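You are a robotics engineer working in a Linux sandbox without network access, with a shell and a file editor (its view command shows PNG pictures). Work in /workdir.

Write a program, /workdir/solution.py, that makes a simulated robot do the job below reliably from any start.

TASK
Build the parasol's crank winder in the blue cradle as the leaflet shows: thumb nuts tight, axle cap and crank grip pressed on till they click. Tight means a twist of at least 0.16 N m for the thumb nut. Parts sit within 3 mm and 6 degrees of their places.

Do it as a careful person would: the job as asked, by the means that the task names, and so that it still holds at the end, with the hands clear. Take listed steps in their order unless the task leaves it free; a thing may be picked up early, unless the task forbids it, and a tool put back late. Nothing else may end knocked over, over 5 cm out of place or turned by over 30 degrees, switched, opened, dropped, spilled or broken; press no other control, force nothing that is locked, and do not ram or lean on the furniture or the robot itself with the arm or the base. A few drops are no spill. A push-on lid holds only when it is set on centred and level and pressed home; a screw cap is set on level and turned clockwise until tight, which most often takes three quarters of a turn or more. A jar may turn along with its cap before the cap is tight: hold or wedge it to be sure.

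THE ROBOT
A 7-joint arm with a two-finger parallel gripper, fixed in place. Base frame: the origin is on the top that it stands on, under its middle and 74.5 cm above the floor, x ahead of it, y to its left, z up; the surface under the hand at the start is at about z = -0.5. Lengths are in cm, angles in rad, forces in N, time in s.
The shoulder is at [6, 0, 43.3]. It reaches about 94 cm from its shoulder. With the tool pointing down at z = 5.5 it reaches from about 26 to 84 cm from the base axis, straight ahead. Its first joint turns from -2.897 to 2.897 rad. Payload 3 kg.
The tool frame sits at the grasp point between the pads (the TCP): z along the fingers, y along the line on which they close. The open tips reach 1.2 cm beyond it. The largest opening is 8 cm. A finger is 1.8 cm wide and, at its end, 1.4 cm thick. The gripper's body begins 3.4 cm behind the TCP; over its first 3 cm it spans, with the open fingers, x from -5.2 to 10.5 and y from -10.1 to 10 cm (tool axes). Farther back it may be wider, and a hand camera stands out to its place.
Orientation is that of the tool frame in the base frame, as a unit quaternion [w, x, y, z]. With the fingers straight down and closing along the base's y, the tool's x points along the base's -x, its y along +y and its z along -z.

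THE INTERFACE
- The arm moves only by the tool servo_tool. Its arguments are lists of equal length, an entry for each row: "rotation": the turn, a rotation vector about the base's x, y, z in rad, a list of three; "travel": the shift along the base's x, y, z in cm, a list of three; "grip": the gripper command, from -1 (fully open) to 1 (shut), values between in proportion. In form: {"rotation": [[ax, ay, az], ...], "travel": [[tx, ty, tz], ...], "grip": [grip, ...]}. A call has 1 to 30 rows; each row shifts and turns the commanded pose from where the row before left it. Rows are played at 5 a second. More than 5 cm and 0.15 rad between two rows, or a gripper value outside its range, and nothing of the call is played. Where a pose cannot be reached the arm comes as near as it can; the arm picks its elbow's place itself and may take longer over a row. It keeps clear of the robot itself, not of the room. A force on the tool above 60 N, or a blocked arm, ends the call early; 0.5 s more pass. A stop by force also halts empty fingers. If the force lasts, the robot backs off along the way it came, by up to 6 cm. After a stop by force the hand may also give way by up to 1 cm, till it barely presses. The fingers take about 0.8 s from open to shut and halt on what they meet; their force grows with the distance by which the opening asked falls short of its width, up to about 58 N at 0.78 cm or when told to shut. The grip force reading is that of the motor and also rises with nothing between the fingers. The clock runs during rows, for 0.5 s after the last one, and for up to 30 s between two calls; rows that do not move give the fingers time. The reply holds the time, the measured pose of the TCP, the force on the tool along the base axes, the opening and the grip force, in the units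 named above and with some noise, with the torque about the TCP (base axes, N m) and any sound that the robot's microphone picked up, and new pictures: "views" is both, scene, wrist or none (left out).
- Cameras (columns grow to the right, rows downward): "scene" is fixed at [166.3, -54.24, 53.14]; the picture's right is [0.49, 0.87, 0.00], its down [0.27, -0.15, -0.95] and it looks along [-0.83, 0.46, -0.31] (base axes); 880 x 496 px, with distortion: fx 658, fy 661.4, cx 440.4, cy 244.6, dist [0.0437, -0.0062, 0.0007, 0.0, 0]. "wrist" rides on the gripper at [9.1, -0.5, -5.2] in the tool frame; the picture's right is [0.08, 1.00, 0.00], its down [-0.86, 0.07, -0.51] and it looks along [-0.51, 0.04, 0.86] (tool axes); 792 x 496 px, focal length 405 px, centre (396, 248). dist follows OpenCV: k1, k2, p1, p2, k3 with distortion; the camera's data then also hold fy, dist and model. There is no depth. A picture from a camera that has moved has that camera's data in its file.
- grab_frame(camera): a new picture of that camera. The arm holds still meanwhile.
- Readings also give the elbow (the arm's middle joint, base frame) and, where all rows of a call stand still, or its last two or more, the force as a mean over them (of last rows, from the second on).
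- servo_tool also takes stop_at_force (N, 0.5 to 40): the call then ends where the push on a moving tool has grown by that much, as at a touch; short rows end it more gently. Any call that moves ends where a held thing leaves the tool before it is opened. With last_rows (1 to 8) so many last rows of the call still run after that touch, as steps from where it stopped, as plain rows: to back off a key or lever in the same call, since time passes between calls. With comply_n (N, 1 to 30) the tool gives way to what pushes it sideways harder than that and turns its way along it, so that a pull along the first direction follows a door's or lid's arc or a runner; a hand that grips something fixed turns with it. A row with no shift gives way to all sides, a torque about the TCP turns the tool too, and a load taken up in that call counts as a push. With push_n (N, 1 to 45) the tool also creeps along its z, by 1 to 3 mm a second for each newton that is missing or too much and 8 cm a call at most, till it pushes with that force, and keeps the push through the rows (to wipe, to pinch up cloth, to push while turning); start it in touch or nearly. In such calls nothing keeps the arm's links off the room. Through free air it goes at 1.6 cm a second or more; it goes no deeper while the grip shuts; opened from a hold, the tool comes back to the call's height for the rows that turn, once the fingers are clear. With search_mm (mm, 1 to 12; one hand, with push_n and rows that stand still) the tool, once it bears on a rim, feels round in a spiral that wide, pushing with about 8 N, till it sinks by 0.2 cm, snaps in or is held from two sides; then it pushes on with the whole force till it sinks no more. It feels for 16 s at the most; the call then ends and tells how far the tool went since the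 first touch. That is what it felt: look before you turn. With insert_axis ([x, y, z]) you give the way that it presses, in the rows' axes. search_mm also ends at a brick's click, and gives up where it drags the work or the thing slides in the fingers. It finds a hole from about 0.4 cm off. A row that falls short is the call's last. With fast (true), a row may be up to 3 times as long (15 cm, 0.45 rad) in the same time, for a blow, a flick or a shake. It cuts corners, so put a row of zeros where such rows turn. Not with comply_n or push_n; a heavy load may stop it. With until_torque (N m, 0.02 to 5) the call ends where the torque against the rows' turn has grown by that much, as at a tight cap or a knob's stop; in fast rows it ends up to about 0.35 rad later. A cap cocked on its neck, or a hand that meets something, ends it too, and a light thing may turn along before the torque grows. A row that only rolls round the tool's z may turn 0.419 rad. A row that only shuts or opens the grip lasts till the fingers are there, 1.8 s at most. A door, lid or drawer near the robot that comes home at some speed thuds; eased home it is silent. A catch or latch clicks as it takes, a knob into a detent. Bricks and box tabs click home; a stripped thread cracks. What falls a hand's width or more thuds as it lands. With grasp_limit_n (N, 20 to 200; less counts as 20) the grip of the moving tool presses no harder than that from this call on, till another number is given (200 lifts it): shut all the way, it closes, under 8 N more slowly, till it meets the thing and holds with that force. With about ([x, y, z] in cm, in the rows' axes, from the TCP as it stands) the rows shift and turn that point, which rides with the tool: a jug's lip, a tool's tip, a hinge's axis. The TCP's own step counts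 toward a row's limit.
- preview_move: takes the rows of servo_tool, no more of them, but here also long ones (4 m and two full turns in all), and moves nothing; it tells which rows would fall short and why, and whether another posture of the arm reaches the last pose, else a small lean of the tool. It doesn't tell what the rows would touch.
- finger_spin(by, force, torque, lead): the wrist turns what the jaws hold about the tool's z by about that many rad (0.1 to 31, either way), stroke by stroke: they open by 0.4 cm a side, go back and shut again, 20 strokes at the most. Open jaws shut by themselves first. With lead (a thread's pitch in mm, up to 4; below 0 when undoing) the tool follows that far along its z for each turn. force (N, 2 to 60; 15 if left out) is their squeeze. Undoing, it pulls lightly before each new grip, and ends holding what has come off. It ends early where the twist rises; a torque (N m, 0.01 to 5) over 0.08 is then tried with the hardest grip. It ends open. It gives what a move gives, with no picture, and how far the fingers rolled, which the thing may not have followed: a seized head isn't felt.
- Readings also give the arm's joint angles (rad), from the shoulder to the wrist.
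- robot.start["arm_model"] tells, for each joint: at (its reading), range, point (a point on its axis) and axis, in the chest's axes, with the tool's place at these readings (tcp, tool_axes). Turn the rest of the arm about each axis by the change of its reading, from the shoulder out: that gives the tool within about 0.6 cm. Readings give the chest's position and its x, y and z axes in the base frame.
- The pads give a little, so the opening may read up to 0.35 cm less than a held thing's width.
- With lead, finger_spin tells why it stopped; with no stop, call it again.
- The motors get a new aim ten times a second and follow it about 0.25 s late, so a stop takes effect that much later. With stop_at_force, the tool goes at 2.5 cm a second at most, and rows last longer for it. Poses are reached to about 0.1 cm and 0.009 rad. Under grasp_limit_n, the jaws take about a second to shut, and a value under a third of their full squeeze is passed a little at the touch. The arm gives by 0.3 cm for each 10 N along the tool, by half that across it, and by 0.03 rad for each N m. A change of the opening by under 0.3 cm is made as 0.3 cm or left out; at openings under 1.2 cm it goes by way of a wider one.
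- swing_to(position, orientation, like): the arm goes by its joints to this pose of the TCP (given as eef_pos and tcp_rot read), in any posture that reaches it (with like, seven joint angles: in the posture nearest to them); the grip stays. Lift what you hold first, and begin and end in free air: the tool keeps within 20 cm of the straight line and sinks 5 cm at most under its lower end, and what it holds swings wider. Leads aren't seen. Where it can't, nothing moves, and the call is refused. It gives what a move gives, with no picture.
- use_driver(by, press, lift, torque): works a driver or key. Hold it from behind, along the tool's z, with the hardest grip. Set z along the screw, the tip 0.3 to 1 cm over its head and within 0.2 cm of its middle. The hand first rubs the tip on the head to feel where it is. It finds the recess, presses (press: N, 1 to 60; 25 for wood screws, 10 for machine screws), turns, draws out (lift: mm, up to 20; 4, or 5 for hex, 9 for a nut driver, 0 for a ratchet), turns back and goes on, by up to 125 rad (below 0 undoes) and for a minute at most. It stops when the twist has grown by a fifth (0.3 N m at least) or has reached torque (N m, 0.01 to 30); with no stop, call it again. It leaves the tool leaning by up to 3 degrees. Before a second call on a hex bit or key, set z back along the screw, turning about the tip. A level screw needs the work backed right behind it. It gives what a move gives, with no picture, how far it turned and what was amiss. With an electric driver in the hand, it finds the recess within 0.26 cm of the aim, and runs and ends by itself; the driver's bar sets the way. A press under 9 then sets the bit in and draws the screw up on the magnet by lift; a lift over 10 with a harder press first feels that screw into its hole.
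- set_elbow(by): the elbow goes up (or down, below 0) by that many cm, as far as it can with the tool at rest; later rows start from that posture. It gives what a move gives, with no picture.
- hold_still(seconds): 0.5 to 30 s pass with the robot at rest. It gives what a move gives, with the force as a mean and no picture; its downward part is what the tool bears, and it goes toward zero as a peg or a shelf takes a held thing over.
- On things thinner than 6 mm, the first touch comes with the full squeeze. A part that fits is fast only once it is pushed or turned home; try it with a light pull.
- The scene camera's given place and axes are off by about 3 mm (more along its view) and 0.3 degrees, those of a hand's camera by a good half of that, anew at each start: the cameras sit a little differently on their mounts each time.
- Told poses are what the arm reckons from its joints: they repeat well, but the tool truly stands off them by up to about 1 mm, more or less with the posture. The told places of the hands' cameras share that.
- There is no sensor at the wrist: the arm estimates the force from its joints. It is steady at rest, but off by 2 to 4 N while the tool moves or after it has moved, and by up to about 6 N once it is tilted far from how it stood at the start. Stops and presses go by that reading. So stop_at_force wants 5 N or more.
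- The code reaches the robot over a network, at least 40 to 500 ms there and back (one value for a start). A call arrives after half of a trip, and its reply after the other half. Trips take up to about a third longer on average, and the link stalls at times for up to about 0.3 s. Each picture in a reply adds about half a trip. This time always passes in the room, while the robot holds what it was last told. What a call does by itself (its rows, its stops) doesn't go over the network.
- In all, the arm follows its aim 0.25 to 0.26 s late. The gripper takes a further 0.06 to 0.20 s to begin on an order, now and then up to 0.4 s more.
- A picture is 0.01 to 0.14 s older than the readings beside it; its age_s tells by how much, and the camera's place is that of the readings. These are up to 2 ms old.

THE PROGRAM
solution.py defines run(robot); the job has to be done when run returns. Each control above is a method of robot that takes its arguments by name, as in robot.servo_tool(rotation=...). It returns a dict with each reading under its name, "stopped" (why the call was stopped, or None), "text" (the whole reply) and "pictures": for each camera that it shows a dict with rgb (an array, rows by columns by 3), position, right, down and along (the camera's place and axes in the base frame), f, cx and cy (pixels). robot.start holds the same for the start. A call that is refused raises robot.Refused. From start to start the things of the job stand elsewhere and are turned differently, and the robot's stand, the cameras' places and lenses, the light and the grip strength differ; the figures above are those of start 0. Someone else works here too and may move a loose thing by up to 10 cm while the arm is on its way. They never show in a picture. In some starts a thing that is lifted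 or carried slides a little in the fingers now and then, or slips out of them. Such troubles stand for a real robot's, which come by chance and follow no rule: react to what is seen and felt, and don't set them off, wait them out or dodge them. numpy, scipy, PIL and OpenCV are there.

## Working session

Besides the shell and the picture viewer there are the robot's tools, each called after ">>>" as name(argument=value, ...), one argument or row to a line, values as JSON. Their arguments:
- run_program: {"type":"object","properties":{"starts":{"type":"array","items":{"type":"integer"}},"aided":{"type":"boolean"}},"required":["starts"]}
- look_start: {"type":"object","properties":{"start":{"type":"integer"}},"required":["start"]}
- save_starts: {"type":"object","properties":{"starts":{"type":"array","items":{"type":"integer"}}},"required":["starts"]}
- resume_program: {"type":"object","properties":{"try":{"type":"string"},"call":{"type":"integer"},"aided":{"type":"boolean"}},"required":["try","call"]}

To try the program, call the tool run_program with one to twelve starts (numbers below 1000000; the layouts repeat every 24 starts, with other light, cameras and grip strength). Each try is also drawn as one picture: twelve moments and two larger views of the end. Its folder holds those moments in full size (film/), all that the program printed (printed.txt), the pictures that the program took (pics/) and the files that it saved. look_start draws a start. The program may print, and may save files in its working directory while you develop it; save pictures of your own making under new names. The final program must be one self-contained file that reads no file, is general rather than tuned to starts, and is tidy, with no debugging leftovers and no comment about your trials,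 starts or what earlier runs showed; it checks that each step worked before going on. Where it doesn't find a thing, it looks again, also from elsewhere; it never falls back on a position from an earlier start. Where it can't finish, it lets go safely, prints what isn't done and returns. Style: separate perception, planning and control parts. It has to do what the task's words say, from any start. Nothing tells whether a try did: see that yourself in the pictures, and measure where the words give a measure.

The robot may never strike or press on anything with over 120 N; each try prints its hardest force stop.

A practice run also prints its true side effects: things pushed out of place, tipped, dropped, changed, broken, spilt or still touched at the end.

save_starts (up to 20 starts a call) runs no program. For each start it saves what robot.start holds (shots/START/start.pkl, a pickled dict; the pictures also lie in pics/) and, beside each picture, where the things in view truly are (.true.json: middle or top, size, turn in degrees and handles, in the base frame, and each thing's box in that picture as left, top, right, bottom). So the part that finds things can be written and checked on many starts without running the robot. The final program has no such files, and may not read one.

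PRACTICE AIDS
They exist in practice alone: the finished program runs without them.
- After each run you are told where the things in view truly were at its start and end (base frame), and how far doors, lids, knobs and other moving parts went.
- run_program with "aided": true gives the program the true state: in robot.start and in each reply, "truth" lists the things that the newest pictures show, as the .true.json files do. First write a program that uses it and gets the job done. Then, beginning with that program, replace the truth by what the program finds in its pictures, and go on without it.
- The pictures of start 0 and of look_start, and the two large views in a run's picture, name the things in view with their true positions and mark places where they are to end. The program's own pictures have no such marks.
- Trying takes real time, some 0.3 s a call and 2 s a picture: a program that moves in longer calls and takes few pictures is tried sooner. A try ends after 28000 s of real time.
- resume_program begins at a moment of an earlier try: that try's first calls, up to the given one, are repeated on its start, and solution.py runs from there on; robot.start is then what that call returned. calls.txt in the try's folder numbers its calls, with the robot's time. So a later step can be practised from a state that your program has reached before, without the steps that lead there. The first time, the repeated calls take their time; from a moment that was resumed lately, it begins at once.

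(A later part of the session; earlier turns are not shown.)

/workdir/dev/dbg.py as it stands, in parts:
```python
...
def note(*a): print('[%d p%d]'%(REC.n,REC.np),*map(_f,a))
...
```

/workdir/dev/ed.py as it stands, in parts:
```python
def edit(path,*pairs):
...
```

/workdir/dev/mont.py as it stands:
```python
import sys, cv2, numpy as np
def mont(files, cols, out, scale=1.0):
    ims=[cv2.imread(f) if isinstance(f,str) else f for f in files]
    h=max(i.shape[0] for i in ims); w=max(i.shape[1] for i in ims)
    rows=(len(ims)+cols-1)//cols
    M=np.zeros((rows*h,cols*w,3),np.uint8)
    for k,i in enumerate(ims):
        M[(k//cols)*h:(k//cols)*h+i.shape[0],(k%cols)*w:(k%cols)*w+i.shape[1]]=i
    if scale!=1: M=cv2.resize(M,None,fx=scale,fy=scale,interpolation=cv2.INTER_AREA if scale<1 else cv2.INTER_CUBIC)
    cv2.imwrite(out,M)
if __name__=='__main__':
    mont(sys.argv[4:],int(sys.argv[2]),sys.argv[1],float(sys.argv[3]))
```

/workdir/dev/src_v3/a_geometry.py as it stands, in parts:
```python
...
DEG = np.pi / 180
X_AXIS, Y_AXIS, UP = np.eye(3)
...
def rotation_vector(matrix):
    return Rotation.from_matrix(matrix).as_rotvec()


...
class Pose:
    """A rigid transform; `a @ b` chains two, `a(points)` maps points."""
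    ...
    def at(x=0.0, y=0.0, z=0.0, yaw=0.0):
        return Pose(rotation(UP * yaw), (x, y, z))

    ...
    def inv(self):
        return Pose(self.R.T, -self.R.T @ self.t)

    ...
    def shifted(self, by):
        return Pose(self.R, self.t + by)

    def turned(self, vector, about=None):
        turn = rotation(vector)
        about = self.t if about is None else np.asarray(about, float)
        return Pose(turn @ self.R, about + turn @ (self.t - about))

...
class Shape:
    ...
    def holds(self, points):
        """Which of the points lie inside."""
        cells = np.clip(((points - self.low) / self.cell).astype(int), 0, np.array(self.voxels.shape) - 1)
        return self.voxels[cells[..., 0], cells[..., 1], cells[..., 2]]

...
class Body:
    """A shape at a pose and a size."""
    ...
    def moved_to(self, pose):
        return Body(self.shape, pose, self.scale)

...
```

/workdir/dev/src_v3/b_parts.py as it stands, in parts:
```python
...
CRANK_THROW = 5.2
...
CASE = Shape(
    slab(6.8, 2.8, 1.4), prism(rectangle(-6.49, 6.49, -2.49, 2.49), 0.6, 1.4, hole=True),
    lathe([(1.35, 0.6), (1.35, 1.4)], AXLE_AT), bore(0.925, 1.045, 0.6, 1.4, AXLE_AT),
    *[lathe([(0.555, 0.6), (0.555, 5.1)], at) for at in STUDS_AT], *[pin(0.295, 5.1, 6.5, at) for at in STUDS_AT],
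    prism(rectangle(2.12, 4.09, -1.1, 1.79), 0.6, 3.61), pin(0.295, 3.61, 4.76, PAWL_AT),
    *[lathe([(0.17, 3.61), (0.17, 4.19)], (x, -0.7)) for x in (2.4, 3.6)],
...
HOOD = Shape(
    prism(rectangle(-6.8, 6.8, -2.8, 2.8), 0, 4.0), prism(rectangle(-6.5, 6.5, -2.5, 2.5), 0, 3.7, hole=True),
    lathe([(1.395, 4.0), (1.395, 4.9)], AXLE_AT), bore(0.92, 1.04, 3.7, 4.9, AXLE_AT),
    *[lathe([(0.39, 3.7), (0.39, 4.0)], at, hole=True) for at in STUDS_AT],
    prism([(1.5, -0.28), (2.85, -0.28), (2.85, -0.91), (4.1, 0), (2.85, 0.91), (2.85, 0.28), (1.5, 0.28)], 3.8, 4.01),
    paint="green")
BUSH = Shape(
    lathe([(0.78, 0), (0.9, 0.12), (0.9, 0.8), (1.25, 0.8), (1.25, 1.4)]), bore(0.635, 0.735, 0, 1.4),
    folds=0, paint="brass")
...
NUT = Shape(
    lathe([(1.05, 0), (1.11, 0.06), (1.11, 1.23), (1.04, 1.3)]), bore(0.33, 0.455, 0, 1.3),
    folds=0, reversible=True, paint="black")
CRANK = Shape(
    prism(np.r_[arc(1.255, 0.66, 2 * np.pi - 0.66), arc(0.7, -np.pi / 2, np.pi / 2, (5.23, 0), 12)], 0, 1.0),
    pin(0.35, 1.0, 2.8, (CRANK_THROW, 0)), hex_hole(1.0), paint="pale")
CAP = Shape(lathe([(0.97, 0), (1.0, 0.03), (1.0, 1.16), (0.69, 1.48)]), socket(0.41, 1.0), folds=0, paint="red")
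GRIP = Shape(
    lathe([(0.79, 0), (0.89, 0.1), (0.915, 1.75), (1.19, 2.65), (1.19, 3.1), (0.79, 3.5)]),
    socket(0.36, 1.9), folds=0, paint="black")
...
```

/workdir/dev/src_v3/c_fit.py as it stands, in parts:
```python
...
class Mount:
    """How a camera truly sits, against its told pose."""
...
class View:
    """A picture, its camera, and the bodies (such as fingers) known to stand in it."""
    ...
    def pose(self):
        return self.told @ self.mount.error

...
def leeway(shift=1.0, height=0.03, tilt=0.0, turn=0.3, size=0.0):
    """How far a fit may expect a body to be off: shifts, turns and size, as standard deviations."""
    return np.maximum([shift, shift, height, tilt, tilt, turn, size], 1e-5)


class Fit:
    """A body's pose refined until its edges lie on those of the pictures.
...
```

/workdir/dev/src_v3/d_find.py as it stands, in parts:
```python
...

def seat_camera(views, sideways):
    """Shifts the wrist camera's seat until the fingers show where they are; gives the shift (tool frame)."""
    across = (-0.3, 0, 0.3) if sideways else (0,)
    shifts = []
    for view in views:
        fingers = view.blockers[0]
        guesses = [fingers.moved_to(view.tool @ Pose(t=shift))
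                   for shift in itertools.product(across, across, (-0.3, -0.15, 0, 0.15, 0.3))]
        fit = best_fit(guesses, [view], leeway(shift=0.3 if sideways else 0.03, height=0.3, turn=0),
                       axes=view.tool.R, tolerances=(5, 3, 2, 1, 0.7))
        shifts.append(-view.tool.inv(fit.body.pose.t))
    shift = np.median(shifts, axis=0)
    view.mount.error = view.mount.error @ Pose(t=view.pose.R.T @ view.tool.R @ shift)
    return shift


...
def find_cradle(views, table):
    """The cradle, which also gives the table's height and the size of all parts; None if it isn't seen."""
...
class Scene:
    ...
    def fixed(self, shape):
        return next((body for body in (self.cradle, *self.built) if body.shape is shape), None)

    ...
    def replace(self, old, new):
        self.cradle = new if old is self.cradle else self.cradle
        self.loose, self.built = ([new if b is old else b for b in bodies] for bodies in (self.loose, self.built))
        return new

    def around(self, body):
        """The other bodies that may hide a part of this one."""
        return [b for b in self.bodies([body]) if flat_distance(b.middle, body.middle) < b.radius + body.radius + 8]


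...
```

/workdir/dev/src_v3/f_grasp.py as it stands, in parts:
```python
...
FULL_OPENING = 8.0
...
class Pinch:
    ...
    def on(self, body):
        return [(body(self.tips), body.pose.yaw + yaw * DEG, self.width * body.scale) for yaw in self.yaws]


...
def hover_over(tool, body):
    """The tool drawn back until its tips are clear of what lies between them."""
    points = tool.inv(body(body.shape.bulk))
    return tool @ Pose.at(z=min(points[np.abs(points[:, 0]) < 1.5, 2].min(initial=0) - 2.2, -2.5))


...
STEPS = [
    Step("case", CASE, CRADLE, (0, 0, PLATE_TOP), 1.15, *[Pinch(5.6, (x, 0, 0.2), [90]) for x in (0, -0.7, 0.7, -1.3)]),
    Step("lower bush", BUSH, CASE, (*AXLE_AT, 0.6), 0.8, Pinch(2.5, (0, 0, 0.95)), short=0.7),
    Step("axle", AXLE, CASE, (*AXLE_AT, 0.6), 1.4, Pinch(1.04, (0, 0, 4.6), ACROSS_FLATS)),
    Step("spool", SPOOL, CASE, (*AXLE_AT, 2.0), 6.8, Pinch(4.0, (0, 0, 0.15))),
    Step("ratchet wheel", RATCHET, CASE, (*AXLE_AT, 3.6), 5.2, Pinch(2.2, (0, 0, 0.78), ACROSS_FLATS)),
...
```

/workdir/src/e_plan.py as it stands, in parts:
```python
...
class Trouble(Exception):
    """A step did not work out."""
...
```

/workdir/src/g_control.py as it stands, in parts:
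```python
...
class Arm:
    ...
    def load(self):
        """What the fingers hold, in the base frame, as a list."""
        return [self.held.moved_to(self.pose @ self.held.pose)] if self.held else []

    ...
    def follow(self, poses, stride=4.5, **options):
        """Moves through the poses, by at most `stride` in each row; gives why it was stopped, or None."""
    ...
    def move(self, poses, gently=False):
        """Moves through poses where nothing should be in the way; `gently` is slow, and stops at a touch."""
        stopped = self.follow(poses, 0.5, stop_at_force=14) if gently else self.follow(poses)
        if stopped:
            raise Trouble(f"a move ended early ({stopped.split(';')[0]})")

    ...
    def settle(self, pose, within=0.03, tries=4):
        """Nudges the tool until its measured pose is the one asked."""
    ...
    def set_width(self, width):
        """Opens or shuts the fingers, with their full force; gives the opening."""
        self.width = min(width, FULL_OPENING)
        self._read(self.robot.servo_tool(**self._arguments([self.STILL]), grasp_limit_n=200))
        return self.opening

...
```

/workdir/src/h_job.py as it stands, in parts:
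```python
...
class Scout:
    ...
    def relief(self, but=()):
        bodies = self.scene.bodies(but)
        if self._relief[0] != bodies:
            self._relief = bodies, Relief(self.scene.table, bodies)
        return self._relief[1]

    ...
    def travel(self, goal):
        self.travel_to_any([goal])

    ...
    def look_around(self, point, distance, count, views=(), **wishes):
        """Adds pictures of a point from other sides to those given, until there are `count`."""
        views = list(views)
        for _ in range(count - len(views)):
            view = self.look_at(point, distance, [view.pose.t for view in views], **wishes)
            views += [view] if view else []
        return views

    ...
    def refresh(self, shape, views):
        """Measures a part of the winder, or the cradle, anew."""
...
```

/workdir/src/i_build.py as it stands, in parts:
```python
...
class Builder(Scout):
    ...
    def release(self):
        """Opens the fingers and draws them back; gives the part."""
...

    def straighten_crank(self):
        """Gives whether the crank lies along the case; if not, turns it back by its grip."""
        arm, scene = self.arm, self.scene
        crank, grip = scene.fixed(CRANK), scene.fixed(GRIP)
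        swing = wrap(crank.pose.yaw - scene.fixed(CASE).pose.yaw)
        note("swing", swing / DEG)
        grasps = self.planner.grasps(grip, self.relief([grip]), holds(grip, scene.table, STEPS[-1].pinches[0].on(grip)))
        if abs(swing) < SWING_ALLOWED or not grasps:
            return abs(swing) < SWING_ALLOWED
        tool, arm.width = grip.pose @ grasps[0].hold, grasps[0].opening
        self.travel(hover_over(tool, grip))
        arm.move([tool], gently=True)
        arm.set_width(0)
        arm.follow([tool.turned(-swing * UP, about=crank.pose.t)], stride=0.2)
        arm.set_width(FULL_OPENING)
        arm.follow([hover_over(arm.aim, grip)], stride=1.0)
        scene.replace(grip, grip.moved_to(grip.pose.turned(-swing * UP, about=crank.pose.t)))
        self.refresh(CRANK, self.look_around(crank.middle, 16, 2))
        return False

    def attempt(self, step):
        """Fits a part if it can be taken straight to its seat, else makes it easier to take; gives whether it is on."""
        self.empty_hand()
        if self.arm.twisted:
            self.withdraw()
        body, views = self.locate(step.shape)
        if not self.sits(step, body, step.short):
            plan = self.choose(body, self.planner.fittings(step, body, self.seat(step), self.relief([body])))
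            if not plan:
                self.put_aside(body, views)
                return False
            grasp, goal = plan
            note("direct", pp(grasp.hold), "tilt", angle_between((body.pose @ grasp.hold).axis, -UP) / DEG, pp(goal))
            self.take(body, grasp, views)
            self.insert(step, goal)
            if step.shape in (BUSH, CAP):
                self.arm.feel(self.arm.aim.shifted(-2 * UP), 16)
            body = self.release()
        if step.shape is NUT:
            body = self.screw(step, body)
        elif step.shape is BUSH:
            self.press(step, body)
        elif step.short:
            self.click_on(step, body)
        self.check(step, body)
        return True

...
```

```bash
cd /workdir && cat > dev/v62.py <<'E'
exec(open('/workdir/dev/lib.py').read())
import glob, multiprocessing as mp
cv2.setNumThreads(1)
LAY=pickle.load(open('dev/layouts.pkl','rb'))
nom=[(CASE,0,0),(HOOD,0,1.4),(NUT,-5.6,5.4),(NUT,5.6,5.4),(BUSH,-.6,5.5),(CRANK,-.6,6.9),(CAP,-.6,7.9),(GRIP,4.6,7.9)]
def one(d):
    st=int(d.split('start')[1]); m=Mount(); V=[]
    fs=sorted(glob.glob(d+'/pics/*_wrist.json'),key=lambda f:int(f.split('/')[-1].split('_')[0]))
    for f in fs[2:10]+fs[-2:]:
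        p=json.load(open(f)); p['rgb']=cv2.imread(f[:-4]+'png')[...,::-1]; v=View(p,m); v.tool=v.told@Pose.at(z=8); V.append(v)
    S,E=V[:-2],V[-2:]
    c=find_cradle(S,-0.5)
    for _ in range(4): c=Fit(c,S,leeway(height=0.5,size=0.05),mount=m,tolerances=(6,4,3,2,1.2,.8,.6)).body
    sc=[t for t in LAY[st%24] if 'case' in t['name']][0]['size'][0]/13.6
    best=None
    for flip in (0,np.pi):
        cr=c.moved_to(c.pose@Pose.at(yaw=flip)); B=[Body(s,cr.pose@Pose(t=sc*np.array([x,0,z+0.8])),sc) for s,x,z in nom]
        f=Fit(B[5],E,leeway(shift=.2,height=.2,turn=.05,tilt=.04),B[:5]+B[6:],tolerances=(8,6,4,3,2,1.2,.8,.6))
        if not best or f.support>best[0]: best=f.support,[cr]+B
    B=best[1]; sup=[0]*9
    for rep in range(2):
        for i,b in enumerate(B):
            f=Fit(b,E,leeway(shift=.2,height=.2,turn=.04 if b.shape.folds else 0,tilt=.04*(b.shape in (CRANK,GRIP))),B[:i]+B[i+1:],tolerances=(7,5,4,3,2,1.2,.8,.6)[3*rep:]); B[i]=f.body; sup[i]=f.support
    cr,case,hood,n1,n2,bush,crank,cap,grip=B
    ref=Body(CASE,Pose.at(*(n1.pose.t+n2.pose.t)[:2]/2,hood.pose.t[2]-1.4*sc,np.arctan2(*(n2.pose.t-n1.pose.t)[1::-1])),sc)
    off=lambda b,k:10*(ref.pose.inv(b.middle)-sc*(b.shape.middle+(nom[k][1],0,nom[k][2])))
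    r=rotation_vector((ref.pose.inv@crank.pose).R)/DEG
    return st,np.r_[10*cr.pose.inv(ref.pose.t)[:2],off(hood,1)[:2],off(cap,6)[:2],off(grip,7),np.linalg.norm(off(grip,7)),np.linalg.norm(off(crank,5)),r[1:],sup[6],sup[8]]
if __name__=='__main__':
    R=mp.Pool(4).map(one,sorted(sum((glob.glob('runs/%s_*'%a) for a in sys.argv[1:]),[])))
    print('start  case xy | hood xy | cap xy | grip xyz norm | crank norm droop swing | support')
    for st,r in R: print(st,' '.join('%.1f'%x for x in r))
    A=np.array([r for _,r in R]); print('mean',A.mean(0).round(1)); print('sd',A.std(0).round(1))
    print('grip x,z ~ hood x',np.polyfit(A[:,2],A[:,6],1).round(2),np.polyfit(A[:,2],A[:,8],1).round(2))
E
OMP_NUM_THREADS=1 OPENBLAS_NUM_THREADS=1 timeout 550 python3 dev/v62.py 062 063 064 071 072
```

```text
start  case xy | hood xy | cap xy | grip xyz norm | crank norm droop swing | support
7214 0.5 0.3 -1.2 -0.1 -1.9 0.1 -0.5 -0.5 -1.9 2.0 2.6 4.1 -0.6 0.7 0.7
7216 0.9 0.6 -2.2 0.6 -0.4 0.5 1.3 -0.0 -1.2 1.8 0.7 1.2 -0.6 0.5 0.7
7218 0.3 0.3 -0.1 -1.0 -0.5 -0.4 1.0 0.2 -2.6 2.7 1.5 1.7 0.2 0.8 0.6
7220 -0.5 0.8 -0.0 -1.1 -1.2 -1.2 0.0 -0.7 -1.6 1.8 1.3 2.5 0.8 0.7 0.8
7221 0.0 0.1 -0.6 0.1 -0.5 -0.0 1.1 -1.7 -1.5 2.5 1.4 2.4 -1.6 0.7 0.7
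7223 -0.0 -0.0 0.0 -1.2 0.2 -1.6 1.8 -0.9 -1.3 2.3 2.3 3.5 0.9 0.6 0.5
7201 -0.7 0.3 -0.3 0.5 -1.5 0.2 0.1 -2.5 -2.0 3.2 2.1 2.2 -2.5 0.7 0.6
7204 0.2 0.4 0.3 -1.6 -0.2 -0.8 1.6 1.4 -3.2 3.8 1.3 -0.0 0.8 0.6 0.5
7207 0.6 0.1 -0.2 0.2 -0.4 0.4 1.0 1.9 -1.8 2.8 1.8 3.3 1.5 0.7 0.7
7208 -0.2 0.2 -0.3 -0.7 -0.3 -0.4 1.1 -0.4 -1.5 1.9 1.0 2.7 0.5 0.6 0.7
7210 0.6 0.4 0.3 -0.6 0.8 -0.2 2.1 -1.0 -1.7 2.9 2.6 5.0 0.1 0.7 0.7
7213 0.7 -0.1 -1.1 0.4 0.4 0.2 1.7 0.5 -1.6 2.3 1.6 3.9 0.2 0.7 0.7
9600 0.5 0.0 0.3 -1.0 -0.6 -0.9 0.8 -0.8 -3.4 3.5 4.9 2.3 -0.4 0.6 0.6
9602 -0.3 -0.2 -0.1 -0.7 -0.6 0.1 1.2 -0.7 -2.1 2.5 1.4 2.5 -1.0 0.6 0.5
9603 -0.7 0.5 -0.2 -0.4 -1.9 -0.1 -0.4 -2.7 -1.3 3.0 2.2 3.1 -3.1 0.7 0.6
9605 0.2 0.4 0.3 -0.8 1.4 -0.9 2.5 -1.5 -1.5 3.3 2.5 4.9 -0.2 0.7 0.7
9606 0.7 0.1 0.8 -0.8 0.7 -0.1 2.3 1.0 -2.0 3.2 3.4 6.0 2.3 0.7 0.6
9609 0.4 0.6 -0.3 -0.5 -0.1 0.0 1.7 -0.9 -1.8 2.6 1.8 4.1 -0.1 0.7 0.6
9611 0.3 0.4 -0.2 -0.4 -0.6 -0.5 0.7 -1.7 -1.5 2.4 1.6 2.5 -1.2 0.7 0.7
9612 0.0 0.3 -0.3 -0.4 -1.3 -0.2 0.7 1.3 -2.2 2.7 1.1 1.7 0.8 0.6 0.5
9615 0.8 -0.0 -0.1 -0.1 -0.5 0.1 0.6 -0.9 -1.9 2.2 1.0 1.9 -1.4 0.7 0.5
9617 -0.5 0.2 0.0 -1.0 -0.7 -0.2 0.4 -1.3 -1.6 2.1 0.8 2.7 -0.9 0.7 0.6
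9619 0.4 -0.2 1.1 -0.4 0.8 -0.2 2.8 -0.9 -2.6 3.9 2.3 3.4 -1.0 0.6 0.6
9622 0.7 0.2 -1.3 -0.5 -1.3 -0.6 0.3 -1.6 -2.0 2.6 2.2 2.7 -0.8 0.7 0.6
9601 0.3 0.2 0.0 -0.3 -0.3 0.1 1.2 -0.3 -1.4 1.9 1.3 4.6 -0.1 0.5 0.6
9604 0.4 0.1 -0.1 0.3 -0.1 0.3 1.5 1.1 -1.6 2.4 1.3 3.5 0.7 0.7 0.6
9607 0.2 -0.2 0.4 -1.1 1.2 -0.7 2.6 0.2 -1.7 3.1 2.3 4.8 1.4 0.6 0.6
9608 -0.7 0.1 -1.1 0.1 -1.6 -0.0 -0.0 0.6 -1.2 1.4 1.0 1.5 0.9 0.6 0.7
9610 0.3 0.3 1.0 -0.7 1.3 -0.4 2.2 -1.6 -1.7 3.2 1.8 3.4 -1.5 0.6 0.7
9613 0.2 -0.3 -0.9 -0.4 -0.9 -1.0 0.3 0.1 -1.8 1.9 1.3 2.3 0.9 0.6 0.6
mean [ 0.2  0.2 -0.2 -0.4 -0.3 -0.3  1.1 -0.5 -1.8  2.6  1.8  3.  -0.2  0.7  0.6]
sd [0.5 0.3 0.7 0.5 0.9 0.5 0.9 1.1 0.5 0.6 0.8 1.3 1.2 0.1 0.1]
grip x,z ~ hood x [0.69 1.27] [-0.27 -1.89]
```

```bash
cd /workdir; rm -rf dev/src_v4; cp -r src dev/src_v4; grep -n -A22 "def fixed" src/d_find.py; grep -n "SWING_ALLOWED\|fixed(NUT\|fixed(BUSH" src/*.py; grep -n -A12 "^def pin_down" src/*.py | cut -d- -f3-
```

```text
146:    def fixed(self, shape):
147-        return next((body for body in (self.cradle, *self.built) if body.shape is shape), None)
148-
149-    def against_cradle(self, body):
150-        """Whether a body has fallen over, on or right beside the cradle."""
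151-        across = np.abs(self.cradle.local(body(body.shape.bulk)))[:, :2]
152-        return body.tilt > 12 * DEG and (across < CRADLE.high[:2] + 0.8).all(1).any()
153-
154-    def table_outline(self):
155-        """Points that are surely on the table, whose edges run about along the leaflet's, judged by what is on it."""
156-        points = self.leaflet.pose.inv([np.zeros(3), *[body.middle for body in self.bodies()]])
157-        low, high = points.min(0), points.max(0)
158-        corners = [(side, depth + 0.08 * abs(side - across), 0)
159-                   for across, depth, _ in points for side in (0.9 * low[0], 0.9 * high[0])]
160-        return list(self.leaflet.pose([*points, *corners]))
161-
162-    def admits(self, body):
163-        """Whether a body could be there: not inside known ones, in the air, or where it was looked for in vain."""
164-        def sunk(depth):
165-            points = body(body.shape.bulk) - depth * UP
166-            return sum(other.shape.holds(other.local(points)).mean() for other in self.around(body))
167-
168-        return (sunk(0) < 0.15 and (body.lowest < self.table + 1.2 or any(map(sunk, (0.4, 0.8, 1.2, 1.6))))
src/i_build.py:7:SWING_ALLOWED = 2.5 * DEG
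src/i_build.py:275:        if abs(swing) < SWING_ALLOWED or not grasps:
src/i_build.py:276:            return abs(swing) < SWING_ALLOWED
src/d_find.py:13:def pin_down(guesses, views, span, others=(), freedom=LYING):
    """The best fit among guesses that may be off by `span` and by a few degrees."""
    if span > 1:
        guesses, span = [body for _, body in sweep(guesses, views, span, others, keep=4, slack=3)], 0.5
    shape = guesses[0].shape
    turns = np.array([-1, 0, 1]) * min(0.12 / shape.radius, 0.1)
    guesses = [body.moved_to(body.pose.turned(UP * turn, about=body.middle)) for body in guesses for turn in turns]
    return best_fit([body for _, body in sweep(guesses, views, span, others)], views, freedom, others)


def all_turns(shape, scale, rests, at, step=0.35):
    """A body at a place in each of these rests, turned all round by steps of about so many cm at its rim."""
    bodies = []
```

```bash
cd /workdir && cat > dev/e_tmp.py <<'E'
exec(open('/workdir/dev/ed.py').read())
edit('src/d_find.py',('''def seat_camera(views, sideways):''','''def measure_fitted(body, views, others):
    """A round part of the winder, which may have shifted by its play; as it was, if it isn't seen well."""
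    fit = Fit(body, views, leeway(shift=0.2, height=0.2, tilt=0.04 * (body.shape is GRIP), turn=0), others,
              tolerances=(7, 5, 4, 3, 2, 1.2, 0.8, 0.6))
    return fit.body if fit.support > 0.35 else body


def seat_camera(views, sideways):'''))
edit('src/i_build.py',('SWING_ALLOWED = 2.5 * DEG\n','''HOOD_SET_BACK = 0.12  # within its play on the studs, so that the axle leans against the crank's droop
GRIP_ASIDE_ALLOWED = 0.13
'''),(('    def straighten_crank(self):','    def attempt(self, step):'),'''    def grip_aside(self):
        """Measures how far the grip stands to the side of the thumb nut beneath it."""
        scene, case = self.scene, self.scene.fixed(CASE)
        grip, nut = scene.fixed(GRIP), [body for body in scene.built if body.shape is NUT][-1]
        views = self.look_around(grip.pose.t, 16, 2, side=case.pose.yaw)
        if not views:
            raise Trouble("it can't be seen from close by")
        self.refresh(CRANK, views)
        old = grip, nut
        grip, nut = [scene.replace(body, measure_fitted(body, views, scene.around(body))) for body in (grip, nut)]
        note("  moved", *[(a.middle - b.middle).round(2) for a, b in zip((grip, nut), old)], ((grip.middle - nut.middle) @ case.pose.R + (case.scale, 0, 0)).round(2))
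        return (grip.middle - nut.middle) @ case.pose.R[:, 1]

    def straighten_crank(self):
        """Gives whether the crank lies along the case; if not, turns it back by its grip."""
        arm, scene, aside = self.arm, self.scene, self.grip_aside()
        note("swing", aside * 20)
        if abs(aside) < GRIP_ASIDE_ALLOWED:
            return True
        crank, grip = scene.fixed(CRANK), scene.fixed(GRIP)
        grasps = self.planner.grasps(grip, self.relief([grip]), holds(grip, scene.table, STEPS[-1].pinches[0].on(grip)))
        if not grasps:
            raise Trouble("the fingers can't get at its grip")
        tool, arm.width, back = grip.pose @ grasps[0].hold, grasps[0].opening, -UP * aside / CRANK_THROW / crank.scale
        self.travel(hover_over(tool, grip))
        arm.move([tool], gently=True)
        arm.set_width(0)
        arm.settle(tool.turned(back, about=crank.pose.t), within=0.04, tries=2)
        arm.set_width(FULL_OPENING)
        arm.follow([hover_over(arm.aim, grip)], stride=1.0)
        scene.replace(grip, grip.moved_to(grip.pose.turned(back, about=crank.pose.t)))
        return False

'''),('''            body = self.release()
        if step.shape is NUT:''','''            if step.shape is HOOD:
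                self.arm.settle(self.arm.pose.shifted(-HOOD_SET_BACK * goal.R[:, 0]), tries=2)
            body = self.release()
        if step.shape is NUT:'''))
E
python3 dev/e_tmp.py && python3 dev/build.py dbg rec
```

```text
(no output)
```

>>> run_program(
  starts=[9619,9607,9610,9606,9605,7201],
  aided=true,
)

```text
start 9619: the program ran to its end; ended at 1318 s after 830 calls; force stops 0; side effects: none; picture: runs/073_start9619/film.png
truly, at the start (base frame, cm): green winder case middle [56.5, -6.0, 2.4], turned -33.0 degrees; brass bush middle [30.5, 2.8, 0.0], turned -44.0 degrees; hex axle middle [67.2, -23.7, 3.6], turned 139.0 degrees; cord spool middle [53.2, 4.3, 0.1], turned -61.0 degrees; ratchet wheel middle [64.0, -43.1, 0.0], turned -173.0 degrees; red pawl middle [48.0, -28.8, -0.1], turned -162.0 degrees; green hood middle [45.2, 11.5, 1.6], turned 137.0 degrees; brass bush middle [38.6, 5.1, 0.0], turned 46.0 degrees; crank arm middle [59.4, -32.2, 0.7], turned -69.0 degrees; thumb nut middle [34.1, -17.7, 0.0], turned 144.0 degrees; thumb nut middle [32.7, -2.7, 0.0], turned 3.0 degrees; red axle cap middle [30.2, 14.1, 0.1], turned -22.0 degrees; crank grip middle [28.5, -6.5, 0.4], turned 22.0 degrees; leaflet middle [72.5, 6.2, 13.0], turned -42.0 degrees; wooden axle block middle [67.2, -23.7, 0.6], turned -53.0 degrees
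truly, at the end (base frame, cm): green winder case middle [48.4, -11.0, 3.2], turned -44.0 degrees; brass bush middle [47.9, -10.6, 5.9], turned -35.0 degrees; green hood middle [48.3, -10.9, 3.7], turned -44.0 degrees; crank arm middle [49.6, -12.3, 7.8], turned -45.0 degrees; thumb nut middle [52.1, -14.7, 5.8], turned 84.0 degrees; thumb nut middle [44.6, -7.3, 5.8], turned -33.0 degrees; red axle cap middle [47.9, -10.6, 8.3], turned -62.0 degrees; crank grip middle [51.4, -14.1, 9.0], turned 66.0 degrees; wooden axle block middle [67.2, -23.7, 0.6], turned -53.0 degrees; leaflet middle [72.5, 6.2, 13.0], turned -42.0 degrees
[474 p149] ===== withdrawal STATE 828
real 1344 cpu 178 pics 149 mem 522

start 9607: the program ran to its end; ended at 1589 s after 963 calls; force stops 0; side effects: none; picture: runs/073_start9607/film.png
truly, at the start (base frame, cm): green winder case middle [37.1, 4.9, 3.4], turned 147.0 degrees; brass bush middle [11.1, 32.0, 0.6], turned -11.0 degrees; hex axle middle [34.8, 54.9, 4.7], turned 173.0 degrees; cord spool middle [36.5, 17.8, 0.8], turned -12.0 degrees; ratchet wheel middle [22.3, 17.3, 0.6], turned -53.0 degrees; red pawl middle [36.3, 63.5, 0.5], turned -100.0 degrees; green hood middle [24.0, 76.6, 2.5], turned 171.0 degrees; brass bush middle [14.6, 37.9, 0.6], turned 131.0 degrees; crank arm middle [62.2, 47.2, 1.4], turned -61.0 degrees; thumb nut middle [51.1, 55.2, 0.6], turned -76.0 degrees; thumb nut middle [20.0, 42.5, 0.6], turned 67.0 degrees; red axle cap middle [20.0, 25.8, 0.7], turned 166.0 degrees; crank grip middle [42.5, 47.7, 1.1], turned -134.0 degrees; leaflet middle [5.5, 50.4, 13.5], turned 61.0 degrees; wooden axle block middle [34.8, 54.9, 1.3], turned 75.0 degrees
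truly, at the end (base frame, cm): green winder case middle [30.4, 35.6, 4.2], turned 55.0 degrees; green hood middle [30.4, 35.5, 4.9], turned 55.0 degrees; brass bush middle [30.1, 35.0, 7.3], turned 31.0 degrees; crank arm middle [31.5, 37.2, 9.5], turned 56.0 degrees; thumb nut middle [27.0, 30.7, 7.2], turned -150.0 degrees; thumb nut middle [33.8, 40.6, 7.2], turned 163.0 degrees; red axle cap middle [30.0, 35.0, 10.0], turned -142.0 degrees; crank grip middle [33.2, 39.7, 10.8], turned -27.0 degrees; leaflet middle [5.5, 50.4, 13.5], turned 61.0 degrees; wooden axle block middle [34.8, 54.9, 1.3], turned 75.0 degrees
[574 p166] ===== withdrawal STATE 961
real 1808 cpu 210 pics 166 mem 650

start 9610: the program ran to its end; ended at 1043 s after 639 calls; force stops 0; side effects: none; picture: runs/073_start9610/film.png
truly, at the start (base frame, cm): green winder case middle [82.1, 36.5, 2.8], turned 85.0 degrees; brass bush middle [44.6, 29.0, 0.3], turned 178.0 degrees; hex axle middle [69.6, 37.7, 4.0], turned 89.0 degrees; cord spool middle [55.6, 40.4, 0.4], turned -146.0 degrees; ratchet wheel middle [71.3, 17.0, 0.2], turned -63.0 degrees; red pawl middle [61.5, 16.0, 0.1], turned -177.0 degrees; green hood middle [28.2, 37.2, 2.0], turned 66.0 degrees; brass bush middle [44.6, 36.1, 0.3], turned -119.0 degrees; crank arm middle [76.8, 19.8, 1.0], turned -57.0 degrees; thumb nut middle [70.8, 24.5, 0.2], turned -147.0 degrees; thumb nut middle [62.4, 35.0, 0.2], turned -94.0 degrees; red axle cap middle [71.3, 11.8, 0.3], turned 48.0 degrees; crank grip middle [25.9, 24.7, 0.7], turned 153.0 degrees; wooden axle block middle [69.6, 37.7, 0.9], turned -5.0 degrees
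truly, at the end (base frame, cm): green winder case middle [56.8, 24.6, 3.6], turned 4.0 degrees; green hood middle [56.7, 24.6, 4.2], turned 4.0 degrees; brass bush middle [56.2, 24.5, 6.5], turned -114.0 degrees; crank arm middle [58.7, 24.7, 8.5], turned 4.0 degrees; thumb nut middle [51.3, 24.1, 6.3], turned 121.0 degrees; thumb nut middle [62.3, 25.0, 6.3], turned -107.0 degrees; red axle cap middle [56.3, 24.6, 9.0], turned 48.0 degrees; crank grip middle [61.5, 24.9, 9.7], turned -81.0 degrees; wooden axle block middle [69.6, 37.7, 0.9], turned -5.0 degrees
[388 p105] ===== withdrawal STATE 635
real 1186 cpu 112 pics 105 mem 496

start 9606: the program ran to its end; ended at 303 s after 190 calls; force stops 10, the hardest at 86 N; side effects: none; picture: runs/073_start9606/film.png
truly, at the start (base frame, cm): green winder case middle [15.7, 33.4, 2.4], turned 26.0 degrees; brass bush middle [40.3, 10.5, -0.2], turned -112.0 degrees; hex axle middle [66.2, 33.5, 3.7], turned 58.0 degrees; cord spool middle [38.4, 34.0, -0.1], turned 167.0 degrees; ratchet wheel middle [37.4, 0.8, -0.2], turned -125.0 degrees; red pawl middle [59.4, 12.8, -0.3], turned 165.0 degrees; green hood middle [84.3, 19.3, 1.6], turned -179.0 degrees; brass bush middle [71.5, 13.3, -0.2], turned -167.0 degrees; crank arm middle [52.8, 16.3, 0.5], turned -4.0 degrees; thumb nut middle [32.2, 23.2, -0.2], turned 129.0 degrees; thumb nut middle [66.3, 25.5, -0.2], turned 28.0 degrees; red axle cap middle [21.2, 9.6, -0.1], turned -7.0 degrees; crank grip middle [52.2, 34.7, 0.2], turned -27.0 degrees; leaflet middle [50.2, 55.7, 13.0], turned 3.0 degrees
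truly, at the end (base frame, cm): green winder case middle [27.4, 35.3, 2.4], turned 38.0 degrees; brass bush middle [40.3, 10.5, -0.2], turned -112.0 degrees; hex axle middle [66.2, 33.5, 3.7], turned 58.0 degrees; cord spool middle [38.4, 34.0, -0.1], turned 167.0 degrees; ratchet wheel middle [37.4, 0.8, -0.2], turned -125.0 degrees; red pawl middle [59.4, 12.8, -0.3], turned 165.0 degrees; green hood middle [84.3, 19.3, 1.6], turned -179.0 degrees; brass bush middle [71.5, 13.3, -0.2], turned -167.0 degrees; crank arm middle [52.8, 16.3, 0.5], turned -4.0 degrees; thumb nut middle [32.2, 23.2, -0.2], turned 129.0 degrees; thumb nut middle [66.3, 25.5, -0.2], turned 28.0 degrees; red axle cap middle [21.2, 9.6, -0.1], turned -7.0 degrees; crank grip middle [52.2, 34.7, 0.2], turned -27.0 degrees; leaflet middle [50.2, 55.7, 13.0], turned 3.0 degrees
[92 p38] ===== withdrawal STATE 185
real 310 cpu 72 pics 38 mem 527

start 9605: the program ran to its end; ended at 1165 s after 704 calls; force stops 0; side effects: none; picture: runs/073_start9605/film.png
truly, at the start (base frame, cm): green winder case middle [69.4, -46.2, 2.9], turned 54.0 degrees; brass bush middle [46.0, -30.8, 0.2], turned -15.0 degrees; hex axle middle [64.1, -24.5, 4.3], turned 171.0 degrees; cord spool middle [48.7, -43.2, 0.3], turned 60.0 degrees; ratchet wheel middle [32.5, -0.2, 0.1], turned -145.0 degrees; red pawl middle [32.1, -28.5, 0.0], turned 124.0 degrees; green hood middle [32.3, -14.0, 2.0], turned 63.0 degrees; brass bush middle [49.8, -3.8, 0.2], turned -83.0 degrees; crank arm middle [56.0, -39.7, 0.9], turned -115.0 degrees; thumb nut middle [26.3, 1.0, 0.1], turned -108.0 degrees; thumb nut middle [43.3, 14.9, 0.1], turned -178.0 degrees; red axle cap middle [37.8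, 1.8, 0.2], turned 77.0 degrees; crank grip middle [56.3, -8.2, 0.6], turned 152.0 degrees; leaflet middle [70.5, 2.3, 13.7], turned -47.0 degrees
truly, at the end (base frame, cm): green winder case middle [48.6, -18.0, 3.8], turned -47.0 degrees; brass bush middle [48.0, -17.5, 6.9], turned -61.0 degrees; green hood middle [48.4, -18.0, 4.4], turned -47.0 degrees; crank arm middle [49.9, -19.5, 9.1], turned -47.0 degrees; thumb nut middle [44.5, -13.6, 6.8], turned -86.0 degrees; thumb nut middle [52.6, -22.5, 6.8], turned -169.0 degrees; red axle cap middle [48.1, -17.6, 9.7], turned 36.0 degrees; crank grip middle [52.0, -21.8, 10.5], turned -130.0 degrees; wooden axle block middle [64.2, -24.5, 0.8], turned -76.0 degrees; leaflet middle [70.5, 2.3, 13.7], turned -47.0 degrees
[427 p117] ===== withdrawal STATE 702
real 1285 cpu 129 pics 117 mem 528

start 7201: the program ran to its end; ended at 1190 s after 804 calls; force stops 0; side effects: none; picture: runs/073_start7201/film.png
truly, at the start (base frame, cm): green winder case middle [19.6, -17.0, 3.3], turned -82.0 degrees; brass bush middle [32.5, 6.8, 0.6], turned 174.0 degrees; hex axle middle [35.7, -7.1, 4.7], turned -90.0 degrees; cord spool middle [44.0, 30.2, 0.7], turned 13.0 degrees; ratchet wheel middle [32.4, 23.7, 0.5], turned -94.0 degrees; red pawl middle [61.7, 30.6, 0.4], turned -164.0 degrees; green hood middle [62.4, 17.9, 2.4], turned 93.0 degrees; brass bush middle [29.4, 3.5, 0.6], turned 28.0 degrees; crank arm middle [28.4, 27.8, 1.3], turned 43.0 degrees; thumb nut middle [70.3, 20.7, 0.5], turned -152.0 degrees; thumb nut middle [57.4, 31.8, 0.5], turned -83.0 degrees; red axle cap middle [35.0, 17.2, 0.6], turned -51.0 degrees; crank grip middle [81.1, 1.3, 1.0], turned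 153.0 degrees; leaflet middle [57.3, -16.3, 12.7], turned -150.0 degrees; wooden axle block middle [35.7, -7.1, 1.2], turned -179.0 degrees
truly, at the end (base frame, cm): green winder case middle [47.8, 13.8, 4.2], turned -150.0 degrees; brass bush middle [48.4, 14.1, 7.3], turned 81.0 degrees; green hood middle [47.8, 13.8, 4.8], turned -151.0 degrees; crank arm middle [46.1, 12.8, 9.5], turned -150.0 degrees; thumb nut middle [53.0, 16.8, 7.2], turned -53.0 degrees; thumb nut middle [42.5, 10.8, 7.2], turned 27.0 degrees; red axle cap middle [48.4, 14.1, 10.1], turned 156.0 degrees; crank grip middle [43.5, 11.2, 10.9], turned -54.0 degrees; wooden axle block middle [35.7, -7.1, 1.2], turned -179.0 degrees; leaflet middle [57.3, -16.3, 12.7], turned -150.0 degrees
[469 p114] ===== withdrawal STATE 802
real 1321 cpu 134 pics 114 mem 524
```

```bash
cd /workdir && cp dev/final_v4.py solution.py; OMP_NUM_THREADS=1 OPENBLAS_NUM_THREADS=1 timeout 550 python3 dev/v62.py 073; for d in runs/073*; do echo $d; awk '/===== crank.s turn/{p=1} /===== withdr/{p=0} p' $d/log.txt | grep -v ===== | sed 's/  */ /g' | cut -c1-130; done
```

```text
start  case xy | hood xy | cap xy | grip xyz norm | crank norm droop swing | support
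7201 -0.6 0.4 -0.5 0.1 -1.2 0.4 0.6 1.0 -1.6 2.0 1.6 2.0 1.1 0.6 0.6
9605 0.5 -0.1 -1.1 -0.4 -0.4 -0.6 1.1 -0.0 -1.4 1.8 1.3 3.5 1.1 0.7 0.7
9606 -0.8 3.9 -0.0 0.0 0.0 -0.0 0.0 -0.0 -0.0 0.0 0.0 0.0 -0.0 0.0 0.0
9607 0.4 -0.5 -0.6 -0.8 -1.0 -0.3 0.4 -0.0 -1.7 1.7 1.4 3.1 -0.0 0.6 0.6
9610 0.1 0.3 0.6 -0.6 0.6 -0.1 2.1 -0.8 -2.2 3.1 2.2 3.5 -0.9 0.6 0.6
9619 0.5 -0.7 -0.8 -0.5 -1.0 -0.1 1.0 -0.6 -1.9 2.2 1.5 2.2 -1.0 0.6 0.6
mean [ 0.   0.6 -0.4 -0.4 -0.5 -0.1  0.9 -0.1 -1.5  1.8  1.3  2.4  0.   0.5  0.5]
sd [0.5 1.6 0.5 0.3 0.6 0.3 0.6 0.6 0.7 0.9 0.7 1.2 0.8 0.2 0.2]
grip x,z ~ hood x [0.41 1.03] [ 0.03 -1.45]
runs/073_start7201
[459 p112] host CRANK 0.67 240 [0.09 0. 0.02] r[-0.1 0.8 0.1]
[459 p112] moved [-0.08 -0.07 0. ] [ 0.02 -0.06 0.02] [-0. -0.22 3.7 ]
[459 p112] swing -4.34
[469 p114] host CRANK 0.64 238 [-0. 0.04 -0. ] r[-0.4 0.7 2. ]
[469 p114] moved [ 0.01 -0.06 -0. ] [-0.01 0.02 -0.03] [0.01 0.08 3.73]
[469 p114] swing 1.59
The winder is built.
runs/073_start9605
[427 p117] host CRANK 0.66 235 [-0.01 -0.03 0.02] r[0.3 0.5 0.2]
[427 p117] moved [ 0.01 -0.06 0.02] [ 0.04 -0.05 0.01] [ 0.11 -0.01 3.7 ]
[427 p117] swing -0.13
The winder is built.
runs/073_start9606
runs/073_start9607
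[574 p166] host CRANK 0.60 273 [ 0. 0. -0.01] r[-1.3 0.8 -1.2]
[574 p166] moved [0.02 0.05 0.04] [-0. 0.03 0.02] [-0. -0.01 3.67]
[574 p166] swing -0.24
The winder is built.
runs/073_start9610
[388 p105] host CRANK 0.58 213 [-0.01 -0.02 -0.02] r[0.4 0.3 0.2]
[388 p105] moved [ 0.06 -0.02 -0.01] [ 0.07 0.1 -0.06] [ 0.15 -0.09 3.42]
[388 p105] swing -1.78
The winder is built.
runs/073_start9619
[474 p149] host CRANK 0.61 214 [ 0.01 -0. 0.02] r[ 1.4 0. -0. ]
[474 p149] moved [ 0.03 -0.04 0. ] [ 0.04 -0.06 -0.05] [ 0.05 -0.06 3.21]
[474 p149] swing -1.21
The winder is built.
```

```bash
cd /workdir; dev/lg 073_start9606 | grep -v "search Search" | cut -c1-150 | head -36; grep -v "  pic" runs/073_start9606/calls_log.txt | awk '$1>=38 && $1<=58' | sed 's/stop_at_force/saf/;s/(the readings.*//' | cut -c1-250
```

```text
[0 p1] ===== survey []
[25 p21] cradle 1.00 [49.67 25.269 -.79] 1.00 [-.16 -.11 .01] r[-.2 . -.1]
[25 p21] ===== clearing of the cradle STATE 65
[25 p21] ===== case STATE 65
[30 p23] measure .70 .70 moved [-. .01 -.06] tilt .03 low .03
[30 p23] forget CAP
case: something near it has moved
[30 p23] ===== case STATE 74
[37 p28] measure .72 .72 moved [-.03 . .01] tilt .12 low .03
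[37 p28] direct [.7 -. 1.41] r[-180. . -.] tilt .12 [49.67 25.27 .01] r[. . 1.6]
[44 p29] closed 5.58 want 5.62 [.01 .02 .04] r[.1 -. -.3]
case: it slipped out of the fingers
[45 p29] ===== case STATE 104
case: a move ended early (stopped in row 5: the force on the tool passed its limit at 86 N (the readings are from after the stop))
[47 p29] ===== case STATE 107
case: a move ended early (stopped in row 3: the force on the tool passed its limit at 68 N (the readings are from after the stop))
[49 p29] ===== case STATE 110
case: a move ended early (stopped in row 3: the force on the tool passed its limit at 67 N (the readings are from after the stop))
[51 p29] ===== case STATE 113
case: a move ended early (stopped in row 3: the force on the tool passed its limit at 65 N (the readings are from after the stop))
[53 p29] ===== case STATE 116
case: a move ended early (stopped in row 3: the force on the tool passed its limit at 69 N (the readings are from after the stop))
[55 p29] ===== case STATE 119
case: a move ended early (stopped in row 3: the force on the tool passed its limit at 63 N (the readings are from after the stop))
[57 p29] ===== case STATE 122
case: a move ended early (stopped in row 3: the force on the tool passed its limit at 68 N (the readings are from after the stop))
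[59 p29] ===== case STATE 125
case: a move ended early (stopped in row 3: the force on the tool passed its limit at 64 N (the readings are from after the stop))
[61 p29] ===== case STATE 128
case: a move ended early (stopped in row 8: the force on the tool passed its limit at 63 N (the readings are from after the stop))
[63 p29] ===== case STATE 131
case: it slipped out of the fingers
[65 p29] ===== case STATE 134
[73 p34] measure .72 .72 moved [-.02 -. .01] tilt .05 low .06
[73 p34] aside [4.14 -.42 3.52] r[-142.8 109.6 .1] tilt .00 [8. 42. -.79] r[. . .]
[79 p35] closed 4.22 want 4.20 [-.01 -.03 -.02] r[-.1 -.1 -.]
38 servo_ 175.0 [2.71, -0.73, -5.94]  -> [15.93, 33.77, 9.9] F [-0.9, 0.8, -2.5] Tz 0.04 op 7.0 0.0
39 servo_ 176.9 [0.28, -0.09, -6.61]  -> [16.2, 33.66, 3.23] F [0.6, 0.2, -1.3] Tz -0.01 op 7.0 0.1
40 servo_ 179.4 [0.04, -0.0, -2.25] {'saf': 14} -> [16.26, 33.67, 0.98] F [-1.6, 0.9, -1.4] Tz 0.15 op 7.0 0.1
41 servo_ 180.4 [0.05, 0.01, 0.04]  -> [16.31, 33.64, 1.07] F [-1.2, -0.3, -2.4] Tz 0.06 op 7.0 0.2
42 servo_ 181.3 [0.02, 0.03, -0.02]  -> [16.34, 33.66, 1.06] F [-1.0, 0.1, -2.3] Tz 0.08 op 7.0 0.0
43 servo_ 182.4 [-0.0, -0.0, -0.4] {'saf': 7} -> [16.37, 33.68, 0.58] F [-0.9, -0.3, -1.1] Tz 0.12 op 7.0 0.0
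44 servo_ 184.2 [0.0, 0.0, 0.0] {'grasp_limit_n': 200} -> [16.36, 33.67, 0.6] F [-0.9, -0.5, -1.06] Tz 0.06 op 5.58 38.9
45 servo_ 188.3 [34.04, -8.39, 3.69]  -> [29.65, 31.18, 4.34] F [-0.3, 2.6, -1.7] Tz -0.04 op 1.9 39.5 stopped in row 13: the held thing left the tool; the commanded pose is now the measured one
46 servo_ 189.2 [0.0, 0.0, 0.0] {'grasp_limit_n': 200} -> [29.65, 31.18, 4.34] F [-0.29, 2.64, -1.72] Tz -0.05 op 1.9 39.0
47 servo_ 191.3 [-20.93, 10.82, -2.46]  -> [27.8, 32.48, 4.04] F [-0.5, 0.6, 0.2] Tz 0.1 op 1.84 39.3 stops so far: 1, the hardest at 86 N stopped in row 5: the force on the tool passed its limit at 86 N 
48 servo_ 192.2 [0.0, 0.0, 0.0] {'grasp_limit_n': 200} -> [27.85, 32.45, 3.99] F [-2.37, -0.28, 1.84] Tz 0.09 op 1.8 38.8 stops so far: 1, the hardest at 86 N
49 servo_ 193.9 [-19.08, 9.52, -2.16]  -> [27.75, 32.34, 4.11] F [-2.1, -2.0, -1.3] Tz 0.04 op 1.8 39.0 stops so far: 2, the hardest at 86 N stopped in row 3: the force on the tool passed its limit at 68 N 
50 servo_ 194.8 [0.0, 0.0, 0.0] {'grasp_limit_n': 200} -> [27.81, 32.45, 3.96] F [-1.59, 1.63, 0.38] Tz 0.0 op 1.8 38.8 stops so far: 2, the hardest at 86 N
51 servo_ 196.5 [-19.03, 9.66, -2.23]  -> [27.81, 32.49, 3.96] F [-1.1, 0.8, -1.8] Tz 0.05 op 1.8 38.7 stops so far: 3, the hardest at 86 N stopped in row 3: the force on the tool passed its limit at 67 N 
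52 servo_ 197.4 [0.0, 0.0, 0.0] {'grasp_limit_n': 200} -> [27.8, 32.45, 3.97] F [-1.21, -0.62, -1.47] Tz -0.03 op 1.8 39.2 stops so far: 3, the hardest at 86 N
53 servo_ 199.0 [-19.09, 9.51, -2.08]  -> [27.54, 32.82, 4.0] F [-1.7, -0.1, -1.1] Tz 0.0 op 1.8 39.1 stops so far: 4, the hardest at 86 N stopped in row 3: the force on the tool passed its limit at 65 N 
54 servo_ 199.9 [0.0, 0.0, 0.0] {'grasp_limit_n': 200} -> [27.62, 32.85, 3.97] F [0.06, 1.29, -0.14] Tz -0.07 op 1.8 38.9 stops so far: 4, the hardest at 86 N
55 servo_ 201.5 [-18.82, 9.18, -2.12]  -> [27.58, 33.2, 4.01] F [0.8, 1.9, -0.4] Tz 0.09 op 1.8 39.3 stops so far: 5, the hardest at 86 N stopped in row 3: the force on the tool passed its limit at 69 N 
56 servo_ 202.4 [0.0, 0.0, 0.0] {'grasp_limit_n': 200} -> [27.54, 33.18, 3.96] F [-0.64, 0.15, 0.66] Tz 0.11 op 1.77 39.0 stops so far: 5, the hardest at 86 N
57 servo_ 204.0 [-18.86, 8.8, -2.13]  -> [27.33, 33.42, 4.06] F [-1.6, 0.4, -2.4] Tz -0.01 op 1.77 39.3 stops so far: 6, the hardest at 86 N stopped in row 3: the force on the tool passed its limit at 63 N 
58 servo_ 204.9 [0.0, 0.0, 0.0] {'grasp_limit_n': 200} -> [27.41, 33.46, 3.97] F [-0.64, 0.03, -1.74] Tz -0.03 op 1.77 39.5 stops so far: 6, the hardest at 86 N
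```

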